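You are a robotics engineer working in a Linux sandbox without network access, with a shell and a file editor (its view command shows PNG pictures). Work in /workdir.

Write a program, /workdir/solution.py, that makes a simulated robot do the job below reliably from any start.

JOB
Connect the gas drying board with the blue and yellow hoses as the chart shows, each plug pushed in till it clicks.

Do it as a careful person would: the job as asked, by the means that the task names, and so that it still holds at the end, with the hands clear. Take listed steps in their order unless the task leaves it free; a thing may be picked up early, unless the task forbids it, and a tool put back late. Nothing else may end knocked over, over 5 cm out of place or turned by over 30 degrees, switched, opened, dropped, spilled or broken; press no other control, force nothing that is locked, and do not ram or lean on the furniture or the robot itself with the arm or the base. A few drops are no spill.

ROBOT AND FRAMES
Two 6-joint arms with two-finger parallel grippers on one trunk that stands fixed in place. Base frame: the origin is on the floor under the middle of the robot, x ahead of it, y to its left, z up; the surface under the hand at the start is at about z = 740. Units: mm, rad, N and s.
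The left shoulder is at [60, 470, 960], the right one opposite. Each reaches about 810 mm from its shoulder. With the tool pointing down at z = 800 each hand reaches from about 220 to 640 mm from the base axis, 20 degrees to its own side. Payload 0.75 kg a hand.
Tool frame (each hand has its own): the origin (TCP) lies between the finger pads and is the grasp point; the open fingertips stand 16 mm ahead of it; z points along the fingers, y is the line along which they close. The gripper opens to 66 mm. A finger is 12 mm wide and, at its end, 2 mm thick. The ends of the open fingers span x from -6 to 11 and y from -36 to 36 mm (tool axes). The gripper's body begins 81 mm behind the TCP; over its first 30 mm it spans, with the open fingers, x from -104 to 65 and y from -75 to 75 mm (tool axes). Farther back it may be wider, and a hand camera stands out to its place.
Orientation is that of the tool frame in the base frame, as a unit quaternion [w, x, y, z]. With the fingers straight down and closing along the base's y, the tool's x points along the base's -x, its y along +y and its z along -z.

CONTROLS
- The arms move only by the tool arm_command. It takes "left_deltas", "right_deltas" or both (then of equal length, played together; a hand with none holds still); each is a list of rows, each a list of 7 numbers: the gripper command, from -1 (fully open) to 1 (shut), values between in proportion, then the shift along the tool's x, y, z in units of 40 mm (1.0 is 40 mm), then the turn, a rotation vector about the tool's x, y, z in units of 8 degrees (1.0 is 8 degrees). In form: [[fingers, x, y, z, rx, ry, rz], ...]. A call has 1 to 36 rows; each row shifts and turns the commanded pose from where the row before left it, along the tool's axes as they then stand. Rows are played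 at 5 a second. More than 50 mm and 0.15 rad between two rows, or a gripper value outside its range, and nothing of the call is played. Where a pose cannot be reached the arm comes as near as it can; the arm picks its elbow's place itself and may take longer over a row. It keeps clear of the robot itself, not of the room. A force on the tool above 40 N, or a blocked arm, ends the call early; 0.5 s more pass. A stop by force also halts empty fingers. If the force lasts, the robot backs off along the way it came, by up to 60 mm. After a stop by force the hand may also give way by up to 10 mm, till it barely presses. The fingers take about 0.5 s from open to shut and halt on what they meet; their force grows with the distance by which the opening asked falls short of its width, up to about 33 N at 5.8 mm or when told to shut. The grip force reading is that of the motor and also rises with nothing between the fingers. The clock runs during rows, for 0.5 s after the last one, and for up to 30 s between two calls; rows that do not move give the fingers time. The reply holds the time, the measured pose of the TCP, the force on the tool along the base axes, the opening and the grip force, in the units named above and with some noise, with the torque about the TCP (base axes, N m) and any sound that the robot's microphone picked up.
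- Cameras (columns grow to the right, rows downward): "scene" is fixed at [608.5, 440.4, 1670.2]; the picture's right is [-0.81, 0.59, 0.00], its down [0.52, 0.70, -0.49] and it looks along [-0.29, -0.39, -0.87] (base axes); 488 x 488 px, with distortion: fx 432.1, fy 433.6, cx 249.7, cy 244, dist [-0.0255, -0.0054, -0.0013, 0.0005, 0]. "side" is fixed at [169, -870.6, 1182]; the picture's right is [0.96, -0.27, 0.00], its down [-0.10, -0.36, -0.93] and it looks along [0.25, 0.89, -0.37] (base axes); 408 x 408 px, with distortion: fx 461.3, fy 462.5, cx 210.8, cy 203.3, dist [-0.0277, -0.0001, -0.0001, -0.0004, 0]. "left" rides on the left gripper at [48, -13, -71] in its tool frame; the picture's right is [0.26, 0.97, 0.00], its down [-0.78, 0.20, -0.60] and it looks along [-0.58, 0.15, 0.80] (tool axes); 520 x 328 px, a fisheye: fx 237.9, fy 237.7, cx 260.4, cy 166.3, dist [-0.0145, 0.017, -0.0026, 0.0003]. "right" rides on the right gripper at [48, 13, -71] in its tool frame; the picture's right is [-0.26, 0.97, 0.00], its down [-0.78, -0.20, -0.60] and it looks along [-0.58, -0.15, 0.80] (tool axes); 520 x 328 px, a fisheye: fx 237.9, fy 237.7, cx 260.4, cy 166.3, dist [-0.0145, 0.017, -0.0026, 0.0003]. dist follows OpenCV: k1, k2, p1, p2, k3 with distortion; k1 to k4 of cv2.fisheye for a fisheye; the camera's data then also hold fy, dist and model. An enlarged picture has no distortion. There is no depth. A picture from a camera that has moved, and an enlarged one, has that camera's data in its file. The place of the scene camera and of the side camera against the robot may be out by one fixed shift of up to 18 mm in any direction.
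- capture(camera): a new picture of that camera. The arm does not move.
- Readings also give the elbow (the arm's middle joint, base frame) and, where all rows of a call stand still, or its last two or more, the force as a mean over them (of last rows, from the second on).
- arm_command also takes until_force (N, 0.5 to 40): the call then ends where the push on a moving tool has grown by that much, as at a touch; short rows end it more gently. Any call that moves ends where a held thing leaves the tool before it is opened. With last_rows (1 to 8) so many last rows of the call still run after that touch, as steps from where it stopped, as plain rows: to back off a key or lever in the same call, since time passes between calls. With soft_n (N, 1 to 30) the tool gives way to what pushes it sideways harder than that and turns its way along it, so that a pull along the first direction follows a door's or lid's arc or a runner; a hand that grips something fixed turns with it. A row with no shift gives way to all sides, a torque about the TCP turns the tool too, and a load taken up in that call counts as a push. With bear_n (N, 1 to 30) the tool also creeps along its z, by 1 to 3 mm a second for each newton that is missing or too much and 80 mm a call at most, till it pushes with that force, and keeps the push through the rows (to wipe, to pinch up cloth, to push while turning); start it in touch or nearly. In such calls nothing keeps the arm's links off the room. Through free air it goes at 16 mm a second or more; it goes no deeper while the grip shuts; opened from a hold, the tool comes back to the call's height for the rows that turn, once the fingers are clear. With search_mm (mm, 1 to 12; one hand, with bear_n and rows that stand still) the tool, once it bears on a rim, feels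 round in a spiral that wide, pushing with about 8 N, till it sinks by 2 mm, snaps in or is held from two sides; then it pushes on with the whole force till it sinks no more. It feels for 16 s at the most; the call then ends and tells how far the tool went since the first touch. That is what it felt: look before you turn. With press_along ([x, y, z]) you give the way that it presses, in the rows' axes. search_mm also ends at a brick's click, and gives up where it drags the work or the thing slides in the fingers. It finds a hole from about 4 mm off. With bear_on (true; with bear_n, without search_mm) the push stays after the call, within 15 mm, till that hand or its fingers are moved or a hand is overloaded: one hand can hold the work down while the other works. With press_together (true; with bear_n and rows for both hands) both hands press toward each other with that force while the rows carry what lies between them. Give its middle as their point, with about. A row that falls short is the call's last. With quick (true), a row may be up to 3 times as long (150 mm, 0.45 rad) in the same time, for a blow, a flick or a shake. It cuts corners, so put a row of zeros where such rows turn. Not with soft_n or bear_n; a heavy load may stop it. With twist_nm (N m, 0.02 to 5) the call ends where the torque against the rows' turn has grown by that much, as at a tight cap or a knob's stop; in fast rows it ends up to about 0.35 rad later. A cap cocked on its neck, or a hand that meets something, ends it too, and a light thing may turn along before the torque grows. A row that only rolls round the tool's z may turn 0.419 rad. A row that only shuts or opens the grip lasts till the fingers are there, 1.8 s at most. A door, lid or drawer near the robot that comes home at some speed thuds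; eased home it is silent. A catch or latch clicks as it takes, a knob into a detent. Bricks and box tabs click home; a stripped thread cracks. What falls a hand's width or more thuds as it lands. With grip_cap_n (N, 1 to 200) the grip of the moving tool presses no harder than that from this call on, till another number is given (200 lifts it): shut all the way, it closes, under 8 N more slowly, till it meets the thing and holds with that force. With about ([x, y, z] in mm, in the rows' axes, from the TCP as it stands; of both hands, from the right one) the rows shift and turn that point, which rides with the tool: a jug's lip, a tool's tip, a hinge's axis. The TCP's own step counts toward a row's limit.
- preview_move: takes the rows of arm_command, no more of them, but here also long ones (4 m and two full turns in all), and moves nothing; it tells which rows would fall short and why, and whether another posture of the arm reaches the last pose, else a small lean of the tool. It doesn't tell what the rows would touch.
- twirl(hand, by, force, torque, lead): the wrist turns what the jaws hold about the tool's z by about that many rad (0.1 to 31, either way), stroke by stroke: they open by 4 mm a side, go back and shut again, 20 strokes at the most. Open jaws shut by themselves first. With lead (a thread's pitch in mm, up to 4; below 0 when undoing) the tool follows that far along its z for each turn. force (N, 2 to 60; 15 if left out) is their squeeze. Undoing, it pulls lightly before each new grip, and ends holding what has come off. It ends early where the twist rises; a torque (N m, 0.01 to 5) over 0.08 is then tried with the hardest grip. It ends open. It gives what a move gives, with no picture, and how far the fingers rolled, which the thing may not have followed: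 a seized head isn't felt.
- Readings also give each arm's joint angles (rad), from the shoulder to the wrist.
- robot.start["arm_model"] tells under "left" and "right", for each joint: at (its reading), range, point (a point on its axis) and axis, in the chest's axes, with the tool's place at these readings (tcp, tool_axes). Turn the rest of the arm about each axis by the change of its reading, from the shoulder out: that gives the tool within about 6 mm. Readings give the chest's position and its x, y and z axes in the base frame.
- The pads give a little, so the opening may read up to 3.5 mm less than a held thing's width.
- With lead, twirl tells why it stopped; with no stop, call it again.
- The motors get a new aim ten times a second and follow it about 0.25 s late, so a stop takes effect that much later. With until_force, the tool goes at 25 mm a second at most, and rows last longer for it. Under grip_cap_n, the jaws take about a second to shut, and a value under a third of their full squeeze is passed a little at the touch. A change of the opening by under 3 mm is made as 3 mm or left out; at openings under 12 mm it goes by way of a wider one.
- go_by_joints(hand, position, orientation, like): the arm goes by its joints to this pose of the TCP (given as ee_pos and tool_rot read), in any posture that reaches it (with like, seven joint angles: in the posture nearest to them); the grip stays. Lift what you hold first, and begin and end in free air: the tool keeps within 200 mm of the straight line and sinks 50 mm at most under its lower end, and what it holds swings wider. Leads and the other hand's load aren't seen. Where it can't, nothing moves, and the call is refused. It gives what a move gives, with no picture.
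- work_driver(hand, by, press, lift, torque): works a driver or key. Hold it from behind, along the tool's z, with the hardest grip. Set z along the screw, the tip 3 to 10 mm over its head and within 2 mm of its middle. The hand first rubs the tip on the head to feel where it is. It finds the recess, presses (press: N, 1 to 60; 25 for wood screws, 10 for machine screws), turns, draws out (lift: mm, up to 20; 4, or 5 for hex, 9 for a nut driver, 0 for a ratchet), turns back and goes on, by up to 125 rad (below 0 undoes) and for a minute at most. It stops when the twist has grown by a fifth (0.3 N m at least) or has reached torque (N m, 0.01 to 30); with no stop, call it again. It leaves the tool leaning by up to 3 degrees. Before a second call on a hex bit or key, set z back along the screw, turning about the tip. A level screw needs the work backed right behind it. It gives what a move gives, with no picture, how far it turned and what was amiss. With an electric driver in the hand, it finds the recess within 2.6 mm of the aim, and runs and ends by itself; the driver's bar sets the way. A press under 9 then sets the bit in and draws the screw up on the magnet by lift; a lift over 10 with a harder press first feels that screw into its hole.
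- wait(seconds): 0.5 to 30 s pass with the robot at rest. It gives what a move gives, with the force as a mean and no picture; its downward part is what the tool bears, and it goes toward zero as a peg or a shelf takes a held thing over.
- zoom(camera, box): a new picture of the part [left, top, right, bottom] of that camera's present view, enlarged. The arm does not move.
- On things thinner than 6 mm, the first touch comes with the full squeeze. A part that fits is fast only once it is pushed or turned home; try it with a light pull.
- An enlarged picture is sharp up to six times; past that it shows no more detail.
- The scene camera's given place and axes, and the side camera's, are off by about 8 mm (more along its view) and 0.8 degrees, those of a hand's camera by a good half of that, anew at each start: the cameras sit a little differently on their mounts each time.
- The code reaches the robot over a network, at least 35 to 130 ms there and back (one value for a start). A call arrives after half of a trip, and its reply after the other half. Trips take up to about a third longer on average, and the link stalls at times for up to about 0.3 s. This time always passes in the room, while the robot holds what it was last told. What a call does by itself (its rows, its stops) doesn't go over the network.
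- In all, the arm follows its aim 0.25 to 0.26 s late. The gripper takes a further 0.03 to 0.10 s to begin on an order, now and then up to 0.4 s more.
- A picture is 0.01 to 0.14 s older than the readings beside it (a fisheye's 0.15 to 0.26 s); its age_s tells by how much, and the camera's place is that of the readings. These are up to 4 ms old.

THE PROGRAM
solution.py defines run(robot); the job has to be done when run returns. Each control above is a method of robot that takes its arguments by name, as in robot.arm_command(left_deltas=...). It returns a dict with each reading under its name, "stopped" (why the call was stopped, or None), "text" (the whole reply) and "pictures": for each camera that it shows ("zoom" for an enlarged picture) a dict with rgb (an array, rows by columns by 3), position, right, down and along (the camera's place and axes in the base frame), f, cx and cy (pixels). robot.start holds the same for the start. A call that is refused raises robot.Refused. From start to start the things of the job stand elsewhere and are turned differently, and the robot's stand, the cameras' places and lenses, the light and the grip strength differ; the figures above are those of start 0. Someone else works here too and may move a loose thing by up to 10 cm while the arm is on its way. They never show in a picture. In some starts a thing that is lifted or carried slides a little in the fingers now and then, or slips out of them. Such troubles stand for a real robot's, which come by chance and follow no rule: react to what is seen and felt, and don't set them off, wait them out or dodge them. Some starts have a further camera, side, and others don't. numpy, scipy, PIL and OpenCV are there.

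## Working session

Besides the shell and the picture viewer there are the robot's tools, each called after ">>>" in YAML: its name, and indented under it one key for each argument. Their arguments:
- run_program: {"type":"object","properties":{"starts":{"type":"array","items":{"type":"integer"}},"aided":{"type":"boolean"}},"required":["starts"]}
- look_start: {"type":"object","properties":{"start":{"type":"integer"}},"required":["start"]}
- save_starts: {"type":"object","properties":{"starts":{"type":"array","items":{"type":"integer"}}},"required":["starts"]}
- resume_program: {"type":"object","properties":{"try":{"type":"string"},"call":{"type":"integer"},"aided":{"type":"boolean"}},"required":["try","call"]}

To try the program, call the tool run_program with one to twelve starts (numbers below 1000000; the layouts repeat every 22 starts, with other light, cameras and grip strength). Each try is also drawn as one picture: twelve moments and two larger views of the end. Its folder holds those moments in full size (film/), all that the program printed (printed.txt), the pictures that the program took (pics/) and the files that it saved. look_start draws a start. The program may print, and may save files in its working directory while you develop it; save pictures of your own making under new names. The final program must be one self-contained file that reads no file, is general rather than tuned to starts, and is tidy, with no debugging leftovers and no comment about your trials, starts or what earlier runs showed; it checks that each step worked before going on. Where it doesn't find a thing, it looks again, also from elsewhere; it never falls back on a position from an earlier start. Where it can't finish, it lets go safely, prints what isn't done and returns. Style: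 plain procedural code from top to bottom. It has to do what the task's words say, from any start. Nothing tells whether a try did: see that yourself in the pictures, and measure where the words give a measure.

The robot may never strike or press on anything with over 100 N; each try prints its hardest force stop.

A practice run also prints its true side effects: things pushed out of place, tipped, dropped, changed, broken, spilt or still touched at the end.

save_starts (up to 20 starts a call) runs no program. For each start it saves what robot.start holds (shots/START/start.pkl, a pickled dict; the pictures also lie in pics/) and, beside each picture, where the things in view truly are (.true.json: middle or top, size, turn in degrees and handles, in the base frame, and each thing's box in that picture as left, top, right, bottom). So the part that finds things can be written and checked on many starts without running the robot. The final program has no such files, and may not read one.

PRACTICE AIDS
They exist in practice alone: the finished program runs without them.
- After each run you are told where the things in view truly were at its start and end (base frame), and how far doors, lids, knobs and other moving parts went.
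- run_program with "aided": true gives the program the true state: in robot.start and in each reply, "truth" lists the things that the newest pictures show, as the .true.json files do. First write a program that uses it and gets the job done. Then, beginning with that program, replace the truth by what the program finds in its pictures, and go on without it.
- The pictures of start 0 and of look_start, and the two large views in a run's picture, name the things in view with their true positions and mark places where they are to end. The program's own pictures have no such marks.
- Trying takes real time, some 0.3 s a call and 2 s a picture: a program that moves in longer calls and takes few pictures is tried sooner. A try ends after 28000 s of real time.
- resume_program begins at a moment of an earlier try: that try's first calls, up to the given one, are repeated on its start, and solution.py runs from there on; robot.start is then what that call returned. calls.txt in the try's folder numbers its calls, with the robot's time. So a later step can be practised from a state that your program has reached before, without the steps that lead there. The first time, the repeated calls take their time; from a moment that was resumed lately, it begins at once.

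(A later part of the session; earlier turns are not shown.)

```bash
cd /workdir && cat src/80_insert.py
```

```text
# ---------------------------------------------------------------- plugging in


def socket_place(socket):
    return apply(WORLD["board"], SOCKETS[socket])


def upright(held, tip, azimuth):
    """The tool's pose that has a held plug upright with its tip at this place."""
    return compose((tip - TIP, frame_along(UP, -heading(azimuth))), invert(held))


def socket_approaches(hand, socket, held=GRIP):
    """Azimuths from which this hand can fill a socket as (cost, azimuth), the easiest first."""
    ways = []
    for slant in np.arange(-60, 61, 5) * DEG:
        azimuth = WORLD["place"][2] + slant
        low, high = [posture(hand, *upright(held, socket_place(socket) + z * UP, azimuth)) for z in (-14, 60)]
        if low is not None and high is not None and room_left(hand, low) > 0:
            bend, wrist = low[2] - ARM[hand]["crank"], min(low[4], high[4])
            cost = slant ** 2 + 2 * ramp(-bend, -1.0, -0.45) + ramp(-wrist, -0.6, -0.3)
            ways.append((cost + ramp(-room_left(hand, low), -8, 0), azimuth))
    return sorted(ways)


def held_tip(hand):
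    return apply(ARM[hand]["held"], TIP)


def tip_now(hand):
    return apply(pose_now(hand), held_tip(hand))


def socket_in(view, socket):
    """A socket's place as the arm that took this picture has it."""
    board = sight_board(view)
    note("socket", socket, board is not None)
    return socket_place(socket) if board is None else apply(compose(camera_of(view), board), SOCKETS[socket])


def sight_socket(robot, hand, socket):
    """Look at the held plug and the socket together; gives the socket's place, or None if the plug isn't seen."""
    view = look_at(robot, hand, tip_now(hand), 0.6)
    place = socket_in(view, socket)
    if not holds_plug(hand) or not fit_held(view):
        return None
    note("tip", tip_now(hand) - place)
    return place


STIFFNESS = np.array([70, 240, 240, 60, 60, 9]) * 1000.0
GENTLY = (8, 11, 13, 15)
FIRMLY = (8, 13, 18, 22, 25, 28, 31, 34)
# Heights of a plug's tip over its socket's rim.
IN_HOLE, STANDING, HOME = -2.5, -6.0, -13.0


def command(robot, hand, angles):
    """Take the command straight to these joint readings, wherever the arm itself gets."""
    step = angles - ARM[hand]["command"]
    return step_on(robot, hand, step, np.abs(step).max() / 0.012, rest=3)


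def wiggle(robot, hand):
    """Turn the held plug to and fro about its axis, which frees it and the joints from their friction."""
    (position, frame), pivot = pose_now(hand), tip_now(hand)
    spins = [about_z(4 * DEG * np.sin(phase)) for phase in np.linspace(0, 2 * np.pi, 13)]
    path = [inverse(hand, pivot + spin @ (position - pivot), spin @ frame) for spin in spins]
    if any(q is None for q in path):
        return True
    return play(robot, {hand: ARM[hand]["command"] + np.array(path[1:]) - path[0]}, rest=3)


def bear(robot, hand, place, direction, forces, lowest=-np.inf):
    """Bend the soft joints so that the held plug bears along a socket's axis with one force after another.

    It ends at a click, at the lowest height, or where the nose is not in the hole; then the joints are eased.
    """
    arm, first, clicks = ARM[hand], tip_now(hand), WORLD["clicks"]
    start, slopes, push = arm["command"], jacobian(hand, first), np.zeros(3)
    straight = np.linalg.solve(slopes, np.r_[direction, 0, 0, 0])
    for force in forces:
        felt = arm["force"]
        push += np.clip(force + felt @ direction, 0, 7) * direction + 0.5 * (felt - np.clip(felt, -2, 2)) * [1, 1, 0]
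        gone = (tip_now(hand) - first) @ direction
        played = command(robot, hand, start + gone * straight + slopes[:3].T @ push / STIFFNESS)
        note("bear", force, arm["force"], tip_now(hand) - place, WORLD["clicks"] - clicks)
        if played and force >= 18 and WORLD["clicks"] == clicks and (tip_now(hand) - place)[2] < IN_HOLE:
            played = wiggle(robot, hand)
            note("wiggle", force, arm["force"], tip_now(hand) - place, WORLD["clicks"] - clicks)
        height = (tip_now(hand) - place)[2]
        if not played or WORLD["clicks"] > clicks or height < lowest or (force > 12 and height > IN_HOLE):
            break
    command(robot, hand, arm["read"] + arm["sag"])


def set_in(robot, hand, socket, azimuth):
    """Bring the nose of the held plug down into a socket from above; gives the socket's place, or None."""
    if not line_up(robot, hand, upright(ARM[hand]["held"], socket_place(socket) + 15 * UP, azimuth), -UP):
        return None
    for height, tolerance in ((8, 1.0), (2.5, 0.6)):
        place = sight_socket(robot, hand, socket)
        if place is None:
            return None
        frame = upright(ARM[hand]["held"], place, azimuth)[1]
        aside = steer(robot, hand, held_tip(hand), place + height * UP, frame, -UP, tolerance)
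        note("steer", aside, tip_now(hand) - place)
    if aside > 1.6 or not advance(robot, hand, held_tip(hand), -UP, (tip_now(hand) - place)[2] + 7):
        return None
    note("sunk", tip_now(hand) - place, ARM[hand]["force"])
    return place


def draw_back(robot, hand):
    """Open the fingers a little and draw them back along themselves."""
    grip(robot, hand, 27)
    position, frame = pose_now(hand)
    go(robot, {hand: reach(hand, position - 80 * frame[:, 2], frame)}, speed=20)


def take_standing(robot, hand, socket, depth, azimuth):
    """Take the plug that stands this deep in a socket, from near by; gives the socket's place, or None."""
    position, frame = upright(GRIP, socket_place(socket) + depth * UP, azimuth)
    set_opening(hand, 27)
    if not line_up(robot, hand, (position - 22 * frame[:, 2], frame), frame[:, 2]):
        return None
    place = socket_in(look_at(robot, hand, socket_place(socket), 0.6), socket)
    if steer(robot, hand, GRIP[0], place + depth * UP - TIP, frame, frame[:, 2], 1.0) > 3:
        return None
    if not close_on_plug(robot, hand, 27):
        return None
    WORLD["standing"] = None
    see_held(robot, hand)
    return place


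def regrip(robot, hand, socket, azimuth):
    """Take a new hold of the plug if it stands in the socket; gives the socket's place, or None."""
    place = sight_socket(robot, hand, socket)
    if place is None or (tip_now(hand) - place)[2] > STANDING:
        return None
    WORLD["standing"] = hand, socket, max((tip_now(hand) - place)[2], HOME + 3)
    grip(robot, hand, 27)
    return take_standing(robot, *WORLD["standing"], azimuth)


def stands_proud(robot, hand, socket):
    """Whether a picture shows a gap between the held plug and its socket, as where a hose is caught in there."""
    view = look_at(robot, hand, tip_now(hand), 0.6)
    board = sight_board(view)
    if board is None or abs(apply(compose(camera_of(view), board), SOCKETS[socket])[2] - socket_place(socket)[2]) > 1.2:
        return False

    def seated(_, x):
        return compose(board, (SOCKETS[socket], np.eye(3)), nudge(np.r_[x, 0]), (HOME * UP - TIP, np.eye(3)))

    fits = [fit_outline([view], held_outline, seated, np.array([1, 1, 3, 0.05, 0.05]), (5, 4, 3, 2, 2),
                        [0, 0, gap, 0, 0]) for gap in range(5)]
    x, _, share = max(fits, key=lambda fit: fit[2])
    note("HEIGHT", socket, x[2], share)
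    return share > 0.38 and x[2] > 1.8


def draw_out(robot, hand, place):
    """Pull the held plug out of the socket at this place; tells whether it came."""
    bear(robot, hand, place, UP, FIRMLY)
    note("out", tip_now(hand) - place)
    return (tip_now(hand) - place)[2] > IN_HOLE


def plug_in(robot, hand, socket, azimuth):
    """Push the held plug into a socket from above it; tells whether it clicked home, else it is drawn out again."""
    clicks = WORLD["clicks"]
    place = set_in(robot, hand, socket, azimuth)
    for _ in range(3):
        if place is not None and WORLD["clicks"] == clicks:
            bear(robot, hand, place, -UP, FIRMLY)
            if WORLD["clicks"] == clicks:
                place = regrip(robot, hand, socket, azimuth)
    clicked = WORLD["clicks"] > clicks and holds_plug(hand)
    if clicked and (WORLD["redone"].count(socket) > 1 or not stands_proud(robot, hand, socket)):
        return True
    if place is None or not draw_out(robot, hand, place):
        return clicked
    # Lifted high, the hose comes to lie anew.
    go(robot, {hand: raised(hand, 240)}, speed=22)
    WORLD["redone"].append(socket)
    return False
```

```bash
cd /workdir && cat src/50_room.py && cat src/90_job.py
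```

```text
# ---------------------------------------------------------------- keeping clear

# Balls (x, y, z, radius) that fill the gripper, in tool axes.
GRIPPER = np.array([
    (0, 0, -28, 20), (0, -16, -52, 26), (0, 16, -52, 26),
    (0, -58, -84, 22), (0, -22, -84, 24), (0, 22, -84, 24), (0, 58, -84, 22),
    (54, -13, -84, 15), (54, 13, -84, 15), (-50, 0, -105, 24), (-90, 0, -108, 30),
    (0, 0, -125, 40), (0, 0, -165, 38)], float)
# The robot's own stand takes up the room behind this x and under this z.
STAND = np.array([130.0, 900.0])


def arm_balls(hand, q):
    """Centres and radii of balls that fill the gripper and the forearm."""
    elbow, wrist, _, frame = chain(hand, q)
    gripper = wrist + (GRIPPER[:, :3] + [0, 0, ARM[hand]["tool"]]) @ frame.T
    return np.r_[gripper, np.linspace(wrist, elbow, 6)], np.r_[GRIPPER[:, 3], np.full(6, 36.0)]


def obstacles():
    """Low and high corners, in board axes, of the modules, the plugs that are in, and the chart."""
    boxes = [module_block(name) * [[1, 1, 0], [1, 1, 1]] for name in MODULES]
    boxes += [SOCKETS[name] + [[-8, -8, -10], [8, 8, 42 if name in WORLD["plugged"] else 0]] for name in SOCKETS]
    return np.array(boxes + [[[170 + 0.3 * z, -150, z], [400, 150, z + 115]] for z in (0, 115, 230)])


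def room_round(points):
    """Each point's distance from the robot's stand, the table and the things on it."""
    local, boxes = apply(invert(WORLD["board"]), points)[:, None], obstacles()
    gaps = np.linalg.norm(np.maximum(np.maximum(boxes[:, 0] - local, local - boxes[:, 1]), 0), axis=-1)
    stand = np.linalg.norm(np.maximum(points[:, ::2] - STAND, 0), axis=1)
    return np.min([gaps.min(axis=1), stand, points[:, 2] - TABLE_Z], axis=0)


def room_left(hand, q):
    """The least room round the gripper's body and the forearm."""
    centres, radii = arm_balls(hand, q)
    return np.min(room_round(centres) - radii)


def posture(hand, position, frame):
    """Joint angles for a pose that keeps the arm well away from its singular postures, or None."""
    q = inverse(hand, np.asarray(position, float), frame)
    if q is None or q[4] < 0.3 or q[2] - ARM[hand]["crank"] < 0.45 or abs(q[3]) > 2.3:
        return None
    return q


def parked(hand):
    return inverse(hand, np.array([340.0, SIDE[hand] * 380, 1050]), tool_frame(0, 0))


def reach(hand, position, frame):
    """Joint angles at or near a pose on the way, drawn in and pointed down as far as need be."""
    inward, downward = unit((ARM[hand]["shoulder"] - position) * [1, 1, 0]), np.cross(frame[:, 2], -UP)
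    changes = itertools.product(range(-100, 300, 10), np.linspace(0, 1, 11))
    for pull, dip in sorted(changes, key=lambda change: abs(change[0]) + 150 * change[1]):
        q = posture(hand, position + pull * inward, turn(dip * downward) @ frame)
        if q is not None:
            return q
    return angles_now(hand)


def raised(hand, height):
    """Joint angles with the hand straight over where it is, at least this high above the table."""
    position, frame = pose_now(hand)
    return reach(hand, np.r_[position[:2], max(position[2], TABLE_Z + height)], frame)


def park(robot, hand):
    """Take a hand up and out to its own side."""
    if np.abs(angles_now(hand) - parked(hand)).max() > 0.1:
        go(robot, {hand: raised(hand, 250)}, {hand: parked(hand)})
        if np.abs(ARM[hand]["command"] - ARM[hand]["read"]).max() > 0.06:
            note("adrift", hand, ARM[hand]["command"] - ARM[hand]["read"])
            reset_command(robot, hand, ARM[hand]["command"])


def come_down_to(robot, hand, position, frame):
    """Take a hand over what stands on the table, and down to a pose; tells whether it got there."""
    over = reach(hand, np.r_[position[:2], TABLE_Z + 250], frame)
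    return follow(robot, hand, [raised(hand, 250), over, reach(hand, position, frame)], 25)


def aimed(hand, target, frame, distance):
    """Joint angles at which the camera sees the target from this distance, just ahead of the fingertips."""
    sight = ARM[hand]["mount"][0] + distance * np.array([-0.19, SIDE[hand] * 0.05, 0.98])
    return posture(hand, target - frame @ sight, frame)


def look_at(robot, hand, point, half_angle):
    """An enlarged picture round a point of the base frame."""
    return look(robot, hand, apply(invert(camera_now(hand)), point), half_angle)


# ---------------------------------------------------------------- the job

# The chart's hoses, those at the back and in the middle first.
CHART = [
    ("blue", "SILICA OUT", "SIEVE IN"),
    ("yellow", "CARBON OUT", "OUTLET CELL"),
    ("yellow", "AIR B", "CARBON IN"),
    ("blue", "METER OUT", "SILICA IN"),
    ("blue", "AIR A", "METER IN"),
    ("blue", "SIEVE OUT", "FILTER IN"),
    ("blue", "FILTER OUT", "OUTLET OVEN"),
]
TOO_HARD = 1.7


def effort(hand, socket):
    """How hard it is for a hand to fill a socket."""
    ways = socket_approaches(hand, socket)
    return ways[0][0] if ways else 9.0


def first_move(sockets):
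    """The hand that plugs in first where both hold the hose, and its socket."""
    own = dict(zip(HANDS, sorted(sockets, key=lambda socket: -SOCKETS[socket][1])))
    for hand in HANDS:
        if effort(hand, own[hand]) > TOO_HARD:
            return OTHER[hand], own[hand]
    lower = min(HANDS, key=lambda hand: pose_now(hand)[0][2])
    return lower, own[lower]


def fetch_hose(robot, colour, sockets):
    """Take a hose of this colour from the table by one of its plugs; tells whether one was found."""
    near = "left" if sum(SOCKETS[socket][1] for socket in sockets) >= 0 else "right"
    awkward = []
    for (ahead, aside), hand in itertools.product(((40, 320), (-70, 280), (150, 300), (40, 450)), (near, OTHER[near])):
        park(robot, OTHER[hand])
        lying, choices = look_over_hoses(robot, hand, ahead, aside), []
        note("plugs", hand, colour, *[np.r_[plug[0][:2], azimuth_of(plug[1][:, 2]) / DEG] for _, plug in lying])
        for plug in (plug for its_colour, plug in lying if its_colour == colour):
            grasps, step = table_grasps(hand, plug), side_step(plug, [other for _, other in lying])
            if grasps:
                cost = grasps[0][0] + abs(plug[0][0] - 450) / 1000 + np.linalg.norm(step) / 20 + misses_at(plug)
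                choices.append((cost, plug, step))
            else:
                awkward.append(plug)
        if choices:
            _, plug, step = min(choices, key=lambda choice: choice[0])
            note("step", step)
            if not pick_up(robot, hand, plug, colour, step):
                WORLD["missed"].append(plug[0])
            return True
    return move_hose(robot, awkward, 0) or clear_board(robot, colour)


def held_high(hand, place, azimuth):
    """Joint angles that have the held plug upright at or near a place, and from about this azimuth."""
    return reach(hand, *upright(ARM[hand]["held"], place + TIP, easy_azimuth(hand, place, azimuth)))


def take_other_end(robot, holder, colour, variant):
    """Hold a hose up so that its other plug hangs between the arms, and take that; tells whether it was taken.

    A variant of -1 or 1 lifts it to one side and turns it, for a hose that catches or a plug that hangs badly.
    """
    catcher, board = OTHER[holder], WORLD["board"][0]
    inward = -SIDE[holder] * (45 + 20 * variant) * DEG
    park(robot, catcher)
    position, frame = pose_now(holder)
    middle = np.array([np.clip(board[0] - 20, 340, 455), board[1] / 2 + SIDE[holder] * 20, TABLE_Z + 485])
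    over = position - 60 * unit(frame[:, 2] * [1, 1, 0]) * off_the_board(position)
    over = np.array([np.clip(over[0], board[0] - 10, board[0] + 40), over[1] + 70 * variant, TABLE_Z + 390])
    hoist = [raised(holder, 140), reach(holder, over, frame), held_high(holder, over + 95 * UP, inward)]
    if not follow(robot, holder, (hoist if position[2] < over[2] else []) + [held_high(holder, middle, inward)]):
        return False
    position, frame = pose_now(holder)
    return catch(robot, catcher, position + 45 * unit(frame[:, 2] * [1, 1, 0]) - 240 * UP, colour)


def carry(robot, hand, socket):
    """Bring the held plug over a socket, with the other hand beside it if that holds the hose too.

    Gives the azimuth from which the socket is to be filled, or None.
    """
    other, place, held = OTHER[hand], socket_place(socket), ARM[hand]["held"]
    ways = socket_approaches(hand, socket, held)
    if not ways:
        return None
    azimuth, height = ways[0][1], tip_now(hand)[2] - place[2]
    lift = {hand: raised(hand, 215)}
    over = {hand: reach(hand, *upright(held, np.r_[place[:2], TABLE_Z + 190], azimuth))}
    low = {hand: reach(hand, *upright(held, place + 40 * UP, azimuth))}
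    if holds_plug(other):
        beside = place + about_z(azimuth) @ [-10, SIDE[other] * 130, 0]
        beside[2], facing = max(place[2] + 130, TABLE_Z + 215), azimuth - SIDE[other] * 70 * DEG
        low[other] = over[other] = held_high(other, beside, facing)
        if pose_now(other)[0][2] > pose_now(hand)[0][2] + 180:
            over[other] = held_high(other, np.r_[beside[:2], TABLE_Z + 340], facing)
        elif pose_now(hand)[0][2] > pose_now(other)[0][2] + 180:
            over[hand] = reach(hand, *upright(held, np.r_[place[:2], TABLE_Z + 320], azimuth))
    else:
        park(robot, other)
    there = np.linalg.norm((tip_now(hand) - place)[:2]) < 25 and height < 60
    return azimuth if go(robot, *([low] if there else [lift, over, low]), speed=22) else None


def fill(robot, hand, socket):
    """Plug the held plug into a socket and leave it there; tells whether it clicked."""
    azimuth = carry(robot, hand, socket)
    if azimuth is None or not plug_in(robot, hand, socket, azimuth):
        return False
    WORLD["plugged"].append(socket)
    draw_back(robot, hand)
    park(robot, hand)
    return True


def take_out(robot, hand, socket, depth):
    """Take the plug that stands this deep in a socket out of it; tells whether it came."""
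    ways = socket_approaches(hand, socket)
    if not ways:
        return False
    position, frame = upright(GRIP, socket_place(socket) + depth * UP, ways[0][1])
    if not holds_plug(OTHER[hand]):
        park(robot, OTHER[hand])
    set_opening(hand, 27)
    if not come_down_to(robot, hand, position - 70 * frame[:, 2], frame):
        return False
    for _ in range(3):
        place = take_standing(robot, hand, socket, depth, ways[0][1])
        if place is not None and draw_out(robot, hand, place):
            return True
        draw_back(robot, hand)
    return False


def hand_over(robot, giver, sockets):
    """Stand a hose's free plug loosely in an empty socket, for the other hand to take; tells whether it stands."""
    taker, anchor = OTHER[giver], next(socket for socket in sockets if socket in WORLD["plugged"])
    spare = min((socket for socket in SOCKETS if socket not in WORLD["plugged"]),
                key=lambda socket: effort(giver, socket) + effort(taker, socket)
                + 3 * ramp(np.linalg.norm(SOCKETS[socket] - SOCKETS[anchor]), 130, 230) + SOCKETS[socket][0] / 150)
    note("spare", spare)
    azimuth = carry(robot, giver, spare)
    place = None if azimuth is None else set_in(robot, giver, spare, azimuth)
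    if place is None:
        return False
    bear(robot, giver, place, -UP, GENTLY, STANDING)
    depth = (tip_now(giver) - place)[2]
    if depth > STANDING + 1:
        return False
    WORLD["standing"] = taker, spare, depth
    draw_back(robot, giver)
    return True


def let_go(robot, anchored):
    """Empty and park the hands: a hose that is plugged in at one end is left hanging, a loose one is laid down."""
    for hand in sorted(HANDS, key=lambda hand: (holds_plug(hand), pose_now(hand)[0][2])):
        if holds_plug(hand) and (anchored or holds_plug(OTHER[hand])):
            draw_back(robot, hand)
        elif holds_plug(hand):
            lay_down(robot, hand)
        park(robot, hand)


def connect(robot, colour, sockets):
    """Take whatever step is next until a hose joins these two sockets, or nothing more helps; tells which."""
    lifted, hoists, failures, stops = False, 0, 0, WORLD["stops"]
    for _ in range(30):
        empty = [socket for socket in sockets if socket not in WORLD["plugged"]]
        holders = [hand for hand in HANDS if holds_plug(hand)]
        note("-----", empty, holders)
        board_moved = failures and WORLD["unseen"] > 2
        if not empty or board_moved or WORLD["stops"] > stops + 6:
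            break
        if WORLD["standing"]:
            take_out(robot, *WORLD["standing"])
            WORLD["standing"] = None
        elif not holders and len(empty) == 1:
            seated = next(socket for socket in sockets if socket not in empty)
            if take_out(robot, min(HANDS, key=lambda hand: effort(hand, seated)), seated, HOME):
                WORLD["plugged"].remove(seated)
        elif not holders and lifted:
            clear_board(robot, colour)
        elif not holders:
            if not fetch_hose(robot, colour, sockets):
                break
        elif len(holders) < len(empty):
            if not take_other_end(robot, holders[0], colour, (0, -1, 1)[hoists % 3]):
                hoists += 1
                if hoists % 3 == 0:
                    let_go(robot, False)
        else:
            hand, socket = first_move(empty) if len(holders) == 2 else (holders[0], empty[0])
            in_reach = len(holders) == 2 or effort(hand, socket) <= TOO_HARD
            worked = fill(robot, hand, socket) if in_reach else hand_over(robot, hand, sockets)
            failures = 0 if worked else failures + 1
            if failures == 5:
                # The plug may sit badly in the fingers, so it is let go and taken afresh.
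                draw_back(robot, hand)
                failures = 0
        lifted = bool(holders)
    let_go(robot, any(socket in WORLD["plugged"] for socket in sockets))
    return all(socket in WORLD["plugged"] for socket in sockets)


def undone():
    """The chart's hoses that are not yet in at both ends."""
    return [(colour, sockets) for colour, *sockets in CHART if not set(sockets) <= set(WORLD["plugged"])]


def colour_over(view, board, socket, colour):
    """The share of a seated plug's body that shows this colour; board is the board's pose in the camera."""
    middle, axis = apply(board, SOCKETS[socket] + HOME * UP - TIP), board[1][:, 2]
    spots = 0.8 * PLUG_PATTERN[:15]
    pixels = project(view, middle + spots[:, :1] * axis + spots[:, 1:2] * unit(np.cross(axis, middle)))
    return sample(colour_map(view["rgb"], colour), pixels[None]).mean()


def inspect(robot):
    """Look at the board, and count a socket as empty again where no picture shows its plug."""
    sights = look_over_board(robot)
    for colour, *sockets in CHART:
        for socket in set(sockets) & set(WORLD["plugged"]):
            shares = [colour_over(view, board, socket, colour) for view, board in sights]
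            note("seen", socket, np.array(shares))
            if len(shares) > 2 and max(shares) < 0.4:
                WORLD["plugged"].remove(socket)


def connect_all(robot):
    """Go through the hoses that are not yet in, and inspect the board; tells whether its place is still known."""
    hoses = undone()
    # No empty socket is left for passing the last hose from hand to hand, so both hands have to reach it well.
    if effort("left", "FILTER OUT") > effort("right", "METER IN"):
        hoses.sort(key=lambda hose: "METER IN" in hose[1])
    for colour, sockets in hoses:
        note("=====", colour, sockets)
        if not connect(robot, colour, sockets) and not survey(robot):
            return False
        snap(robot)
    inspect(robot)
    return True


def run(robot):
    WORLD.update(plugged=[], missed=[], redone=[], standing=None, clicks=0, stops=0, unseen=0)
    read_arms(robot)
    for hand in HANDS:
        reset_command(robot, hand, ARM[hand]["read"])
    board_known = survey(robot)
    for _ in range(3):
        if board_known and undone():
            board_known = connect_all(robot)
    let_go(robot, False)
    for colour, sockets in undone():
        print(f"Not done: the {colour} hose from {sockets[0]} to {sockets[1]}.")
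```

```bash
cd /workdir && cat src/10_arm.py
```

```text
# ---------------------------------------------------------------- geometry


def unit(v):
    v = np.asarray(v, float)
    return v / np.maximum(np.linalg.norm(v, axis=-1, keepdims=True), 1e-12)


def turn(rotvec):
    return cv2.Rodrigues(np.asarray(rotvec, float))[0]


def rotvec_of(frame):
    return Rotation.from_matrix(frame).as_rotvec()


def about_z(angle):
    c, s = np.cos(angle), np.sin(angle)
    return np.array([[c, -s, 0], [s, c, 0], [0, 0, 1]])


def about_y(angle):
    c, s = np.cos(angle), np.sin(angle)
    return np.array([[c, 0, s], [0, 1, 0], [-s, 0, c]])


def heading(azimuth):
    return np.array([np.cos(azimuth), np.sin(azimuth), 0.0])


def azimuth_of(v):
    return np.arctan2(v[1], v[0])


def tool_frame(azimuth, tilt):
    """Fingers leaning from straight down toward the azimuth; a positive tilt has the camera below."""
    return about_z(azimuth) @ about_y(np.pi - tilt)


# ---------------------------------------------------------------- kinematics


def picture_axes(picture):
    u, _, v = np.linalg.svd(np.array([picture["right"], picture["down"], picture["along"]]).T)
    return u @ v


def read_arms(robot):
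    start = robot.start
    for hand in HANDS:
        model = start["arm_model"][hand]
        points, at = np.array(model["point"]), np.array(model["at"])[JOINTS]
        sense = np.sign(model["axis"][0][2])
        upper = points[3] - points[1]
        ARM[hand] = {
            "shoulder": points[1] + np.round(start["chest position"]),
            "sense": sense,
            "upper": np.linalg.norm(upper),
            "crank": np.arctan2(upper @ heading(sense * at[0]), upper[2]) - at[1],
            "fore": np.linalg.norm(points[5] - points[3]),
            "tool": np.linalg.norm(model["tcp"] - points[5]),
            "limits": np.array(model["range"])[JOINTS],
            "errors": np.zeros(len(ERROR_SPREAD)),
            "command": at,
            "slack": np.zeros(6),
            "grip": -1.0,
            "seatings": [],
        }
        position, frame = forward(hand, at)
        picture = start["pictures"][hand]
        ARM[hand]["mount"] = frame.T @ (picture["position"] - position), frame.T @ picture_axes(picture)
        ARM[hand]["seat"] = ARM[hand]["mount"]
    take_readings(start)
    for hand in HANDS:
        ARM[hand]["lens"] = make_view(hand, start["pictures"][hand])


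def chain(hand, q):
    """Elbow, wrist, the forearm's frame and the tool's frame at these joint angles."""
    arm = ARM[hand]
    plane = about_z(arm["sense"] * q[0])
    elbow = arm["shoulder"] + arm["upper"] * (plane @ about_y(q[1] + arm["crank"]))[:, 2]
    fore = plane @ about_y(q[1] + q[2])
    frame = fore @ about_z(arm["sense"] * q[3]) @ about_y(q[4]) @ about_z(arm["sense"] * q[5])
    return elbow, elbow + arm["fore"] * fore[:, 2], fore, frame


def forward(hand, q):
    _, wrist, _, frame = chain(hand, q)
    return wrist + ARM[hand]["tool"] * frame[:, 2], frame


def arm_angles(hand, wrist):
    """The first three joint angles for this place of the wrist, or None out of reach."""
    arm = ARM[hand]
    offset, upper, fore = wrist - arm["shoulder"], arm["upper"], arm["fore"]
    cosine = (offset @ offset - upper ** 2 - fore ** 2) / (2 * upper * fore)
    if abs(cosine) > 1:
        return None
    bend = np.arccos(cosine)
    lean = np.arctan2(np.hypot(offset[0], offset[1]), offset[2])
    lean -= np.arctan2(fore * np.sin(bend), upper + fore * cosine)
    return np.array([arm["sense"] * azimuth_of(offset), lean - arm["crank"], bend + arm["crank"]])


def inverse(hand, position, frame):
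    """Joint angles, with the wrist bent forward, for a pose of the tool, or None out of reach."""
    arm = ARM[hand]
    first = arm_angles(hand, position - arm["tool"] * frame[:, 2])
    if first is None:
        return None
    m = (about_z(arm["sense"] * first[0]) @ about_y(first[1] + first[2])).T @ frame
    q = np.r_[first, arm["sense"] * np.arctan2(m[1, 2], m[0, 2]), np.arccos(np.clip(m[2, 2], -1, 1)),
              arm["sense"] * np.arctan2(m[2, 1], -m[2, 0])]
    inside = (q > arm["limits"][:, 0] + 0.08) & (q < arm["limits"][:, 1] - 0.08)
    return q if inside.all() else None


# What the readings don't tell: each joint's zero, its sag under gravity, and the camera's seat.
ERROR_SPREAD = np.r_[0.02, 0.012, 0.012, 0.05, 0.03, 0.06, np.full(5, 0.001), np.full(3, 0.7), np.full(3, 0.006)]
# The hand's centre of mass, from the wrist, in tool axes.
HAND_MASS = np.array([-12.0, 0, 90])


def joint_lines(hand, q):
    """Each joint's axis, and a point on it."""
    arm = ARM[hand]
    elbow, wrist, fore, frame = chain(hand, q)
    pitch = (fore @ about_z(arm["sense"] * q[3]))[:, 1]
    axes = [arm["sense"] * UP, fore[:, 1], fore[:, 1], arm["sense"] * fore[:, 2], pitch, arm["sense"] * frame[:, 2]]
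    return np.array(axes), np.array([arm["shoulder"], arm["shoulder"], elbow, wrist, wrist, wrist])


def gravity_load(hand, q):
    """Roughly the torque (N m) with which the arm's weight turns each joint."""
    axes, points = joint_lines(hand, q)
    frame = chain(hand, q)[3]
    masses = np.array([(points[1] + points[2]) / 2, (points[2] + points[3]) / 2, points[3] + frame @ HAND_MASS])
    carried = np.array([[0, 0, 0], [8, 7, 10], [0, 7, 10], [0, 0, 10], [0, 0, 10], [0, 0, 10]]) / 1000
    arms = carried @ masses - carried.sum(axis=1)[:, None] * points
    return axes[:, 1] * arms[:, 0] - axes[:, 0] * arms[:, 1]


def true_angles(hand, q, errors=None):
    errors = ARM[hand]["errors"] if errors is None else errors
    return q + errors[:6] + np.r_[0, errors[6:11]] * gravity_load(hand, q)


def true_mount(hand, errors=None):
    errors = ARM[hand]["errors"] if errors is None else errors
    return compose(ARM[hand]["seat"], nudge(errors[11:17]))


def read_angles(hand, q):
    """What the joints read when they truly stand at q."""
    guess = q
    for _ in range(3):
        guess = guess + q - true_angles(hand, guess)
    return guess


def take_readings(reply):
    WORLD["clicks"] += "snap" in str(reply.get("heard"))
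    for hand in HANDS:
        if hand + "_joint angles" in reply:
            q = np.array(reply[hand + "_joint angles"])[JOINTS]
            position, (axes, points) = forward(hand, q)[0], joint_lines(hand, q)
            rounding = np.linalg.pinv(np.cross(axes, position - points).T) @ (reply[hand + "_ee_pos"] - position)
            ARM[hand]["read"] = q + np.clip(rounding, -0.001, 0.001)
            ARM[hand]["width"] = reply[hand + "_width"]
            ARM[hand]["force"] = np.array(reply.get(hand + "_mean force", reply[hand + "_wrist_force"]))
    return reply


def angles_now(hand):
    return true_angles(hand, ARM[hand]["read"])


def pose_now(hand):
    return forward(hand, angles_now(hand))


# ---------------------------------------------------------------- motion


def rows_along(hand, path):
    """Rows of arm_command that take the commanded pose through these joint readings."""
    position, frame = forward(hand, ARM[hand]["command"])
    rows = []
    for q in path:
        next_position, next_frame = forward(hand, q)
        shift = frame.T @ (next_position - position) / 40
        spin = rotvec_of(frame.T @ next_frame) / (8 * DEG)
        rows.append([ARM[hand]["grip"]] + shift.tolist() + spin.tolist())
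        position, frame = next_position, next_frame
    return rows


# A joint follows its command by about this angle, so on turning back it first sticks for twice as much.
STICKING = np.array([4, 13, 7, 6, 5, 6]) / 1000


def reset_command(robot, hand, q):
    """Go to these joint readings by the joints, which makes the commanded pose known again."""
    position, frame = forward(hand, q)
    quaternion = np.roll(Rotation.from_matrix(frame).as_quat(), 1)
    with contextlib.suppress(robot.Refused):
        take_readings(robot.go_by_joints(hand=hand, position=position.tolist(), orientation=quaternion.tolist(),
                                         like=np.insert(q, 2, 0).tolist()))
    ARM[hand]["command"] = q


def play(robot, paths, rest=1):
    """Play paths of commanded joint angles, of equal length for both hands; tells whether they ran to the end."""
    paths = {hand: list(path) + [path[-1]] * rest for hand, path in paths.items()}
    length = len(next(iter(paths.values())))
    for first in range(0, length, 36):
        parts = {hand: path[first:first + 36] for hand, path in paths.items()}
        try:
            reply = robot.arm_command(**{hand + "_deltas": rows_along(hand, part) for hand, part in parts.items()})
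        except robot.Refused:
            note("REFUSED")
            return False
        take_readings(reply)
        cut_short = reply["stopped"] or "out of reach" in reply["text"]
        for hand, part in parts.items():
            arm = ARM[hand]
            for q in [arm["read"]] if cut_short else part:
                arm["slack"], arm["command"] = np.clip(arm["slack"] + q - arm["command"], -STICKING, STICKING), q
        if cut_short:
            note("STOPPED", reply["stopped"] or "short")
            WORLD["stops"] += 1
            if len(parts) > 1 or "commanded pose is now the measured" not in reply["text"]:
                for hand in parts:
                    reset_command(robot, hand, ARM[hand]["read"])
            return False
    return True


def between(hand, start, goal, share):
    """Joint angles on the way: the tool's point goes straight and the wrist joints turn evenly."""
    q = start + share * (goal - start)
    position = (1 - share) * forward(hand, start)[0] + share * forward(hand, goal)[0]
    for _ in range(8):
        here = forward(hand, q)[0]
        miss = position - here
        if miss @ miss < 0.01:
            break
        slopes = np.array([forward(hand, q + 1e-4 * np.eye(6)[j])[0] - here for j in range(3)]).T / 1e-4
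        q[:3] += np.linalg.solve(slopes.T @ slopes + 400 * np.eye(3), slopes.T @ miss)
    return q


def rows_needed(hand, path, speed):
    """How much longer than one row the largest step of this path is."""
    poses = [forward(hand, q) for q in path]
    shift = max(np.linalg.norm(a[0] - b[0]) for a, b in zip(poses, poses[1:]))
    spin = max(np.linalg.norm(rotvec_of(a[1].T @ b[1])) for a, b in zip(poses, poses[1:]))
    return max(shift / speed, spin / min(0.135, speed / 200), np.abs(np.diff(path, axis=0)).max() / 0.17)


def leg(starts, goals, speed):
    """Paths of equal length from the starts to the goals, easing in and out."""
    count = 2
    while True:
        even = np.linspace(0, 1, count + 1)
        shares = 0.5 * even + 0.25 * (1 - np.cos(np.pi * even))
        paths = {hand: [between(hand, starts[hand], goals.get(hand, starts[hand]), s) for s in shares]
                 for hand in starts}
        excess = max(rows_needed(hand, path, speed) for hand, path in paths.items())
        if excess <= 1:
            return {hand: path[1:] for hand, path in paths.items()}
        count = int(np.ceil(count * excess))


def go(robot, *waypoints, speed=35, rest=1):
    """Move through waypoints, each a dict of true joint angles by hand."""
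    hands = {hand for goals in waypoints for hand in goals}
    paths = {hand: [ARM[hand]["command"]] for hand in hands}
    for goals in waypoints:
        goals = {hand: read_angles(hand, q) for hand, q in goals.items()}
        for hand, path in leg({hand: paths[hand][-1] for hand in hands}, goals, speed).items():
            paths[hand] += path
    return play(robot, {hand: path[1:] for hand, path in paths.items()}, rest)


def follow(robot, hand, angles, speed=22):
    """Move one hand through a list of true joint angles."""
    return go(robot, *[{hand: q} for q in angles], speed=speed)


def set_opening(hand, width):
    ARM[hand]["grip"] = float(1 - 2 * width / FULL_OPENING)


def grip(robot, hand, width):
    set_opening(hand, width)
    return play(robot, {hand: [ARM[hand]["command"]]}, rest=3)


def jacobian(hand, point):
    """How a point that rides with the tool shifts, and how the tool turns, with each joint."""
    axes, points = joint_lines(hand, angles_now(hand))
    return np.r_[np.cross(axes, point - points).T, axes.T]


def line_up(robot, hand, pose, direction, run_up=15.0):
    """Arrive at a pose with every joint turning the way it has to for going on in this direction."""
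    arm = ARM[hand]
    goal, behind = inverse(hand, *pose), inverse(hand, pose[0] - run_up * direction, pose[1])
    if goal is None or behind is None:
        return False
    arm["way"] = np.where(goal < behind, -1, 1)
    arm["sag"] = np.clip(arm["command"] - arm["read"] - arm["slack"], -0.035, 0.035)
    swing = arm["way"] * np.maximum(np.abs(goal - behind) + STICKING, 3 * STICKING)
    ahead = read_angles(hand, goal) + arm["sag"] + arm["way"] * STICKING
    start = leg({hand: arm["command"]}, {hand: ahead - swing}, 25)[hand]
    return play(robot, {hand: start + [ahead - share * swing for share in (1, 0.65, 0.35, 0.12, 0)]})


def fine_step(hand, point, shift, spin, direction, strictness=0.4):
    """Joint steps, none of them backward, that shift a point; it matters less along the direction."""
    weights = np.zeros((6, 6))
    weights[:3, :3] = np.eye(3) - (1 - strictness) * np.outer(direction, direction)
    weights[3:, 3:] = 25 * np.eye(3)
    slopes = weights @ jacobian(hand, point) * ARM[hand]["way"]
    return ARM[hand]["way"] * nnls(np.r_[slopes, 6 * np.eye(6)], np.r_[weights @ np.r_[shift, spin], np.zeros(6)])[0]


def sideways(shift, direction):
    return np.linalg.norm(shift - (shift @ direction) * direction)


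def step_on(robot, hand, step, rows, rest=1):
    """Add a step to the commanded joint angles, in more than so many rows."""
    count = int(max(rows, np.abs(step).max() / 0.04)) + 1
    return play(robot, {hand: ARM[hand]["command"] + np.outer(np.arange(1, count + 1) / count, step)}, rest)


# A force against the tool's way that is more than the joints' friction.
BLOCKED = 19.0


def steer(robot, hand, point, goal, frame, direction, tolerance):
    """Bring a point of the tool to a goal a little way on in the direction; gives how far aside it ends."""
    fresh_starts = 2
    for attempt in range(9):
        tool = pose_now(hand)
        here = apply(tool, point)
        shift = goal - here
        aside, ahead = sideways(shift, direction), shift @ direction
        if attempt == 8 or (aside < tolerance and ahead < 1.5):
            break
        step = fine_step(hand, here, shift, rotvec_of(frame @ tool[1].T), direction)
        left_over = sideways(shift - jacobian(hand, here)[:3] @ step, direction)
        if left_over > 1.6 * tolerance and fresh_starts and (ahead < 7 or left_over > 2.5):
            fresh_starts -= 1
            note("fresh start", shift, left_over)
            moved_on = line_up(robot, hand, (goal - 5 * direction - frame @ point, frame), direction, 8)
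        elif ahead < -1 or np.abs(step).max() < 4e-4:
            break
        else:
            moved_on = step_on(robot, hand, 0.85 * step, np.linalg.norm(shift) / 5)
        if not moved_on or ARM[hand]["force"] @ direction < -BLOCKED:
            note("blocked", ARM[hand]["force"])
            return np.inf
    return aside


def advance(robot, hand, point, direction, distance):
    """Go on straight in the direction; the soft joints give way to what the tool meets."""
    step = fine_step(hand, apply(pose_now(hand), point), distance * direction, np.zeros(3), direction, 1)
    return step_on(robot, hand, step, distance / 2.5, rest=3)
```

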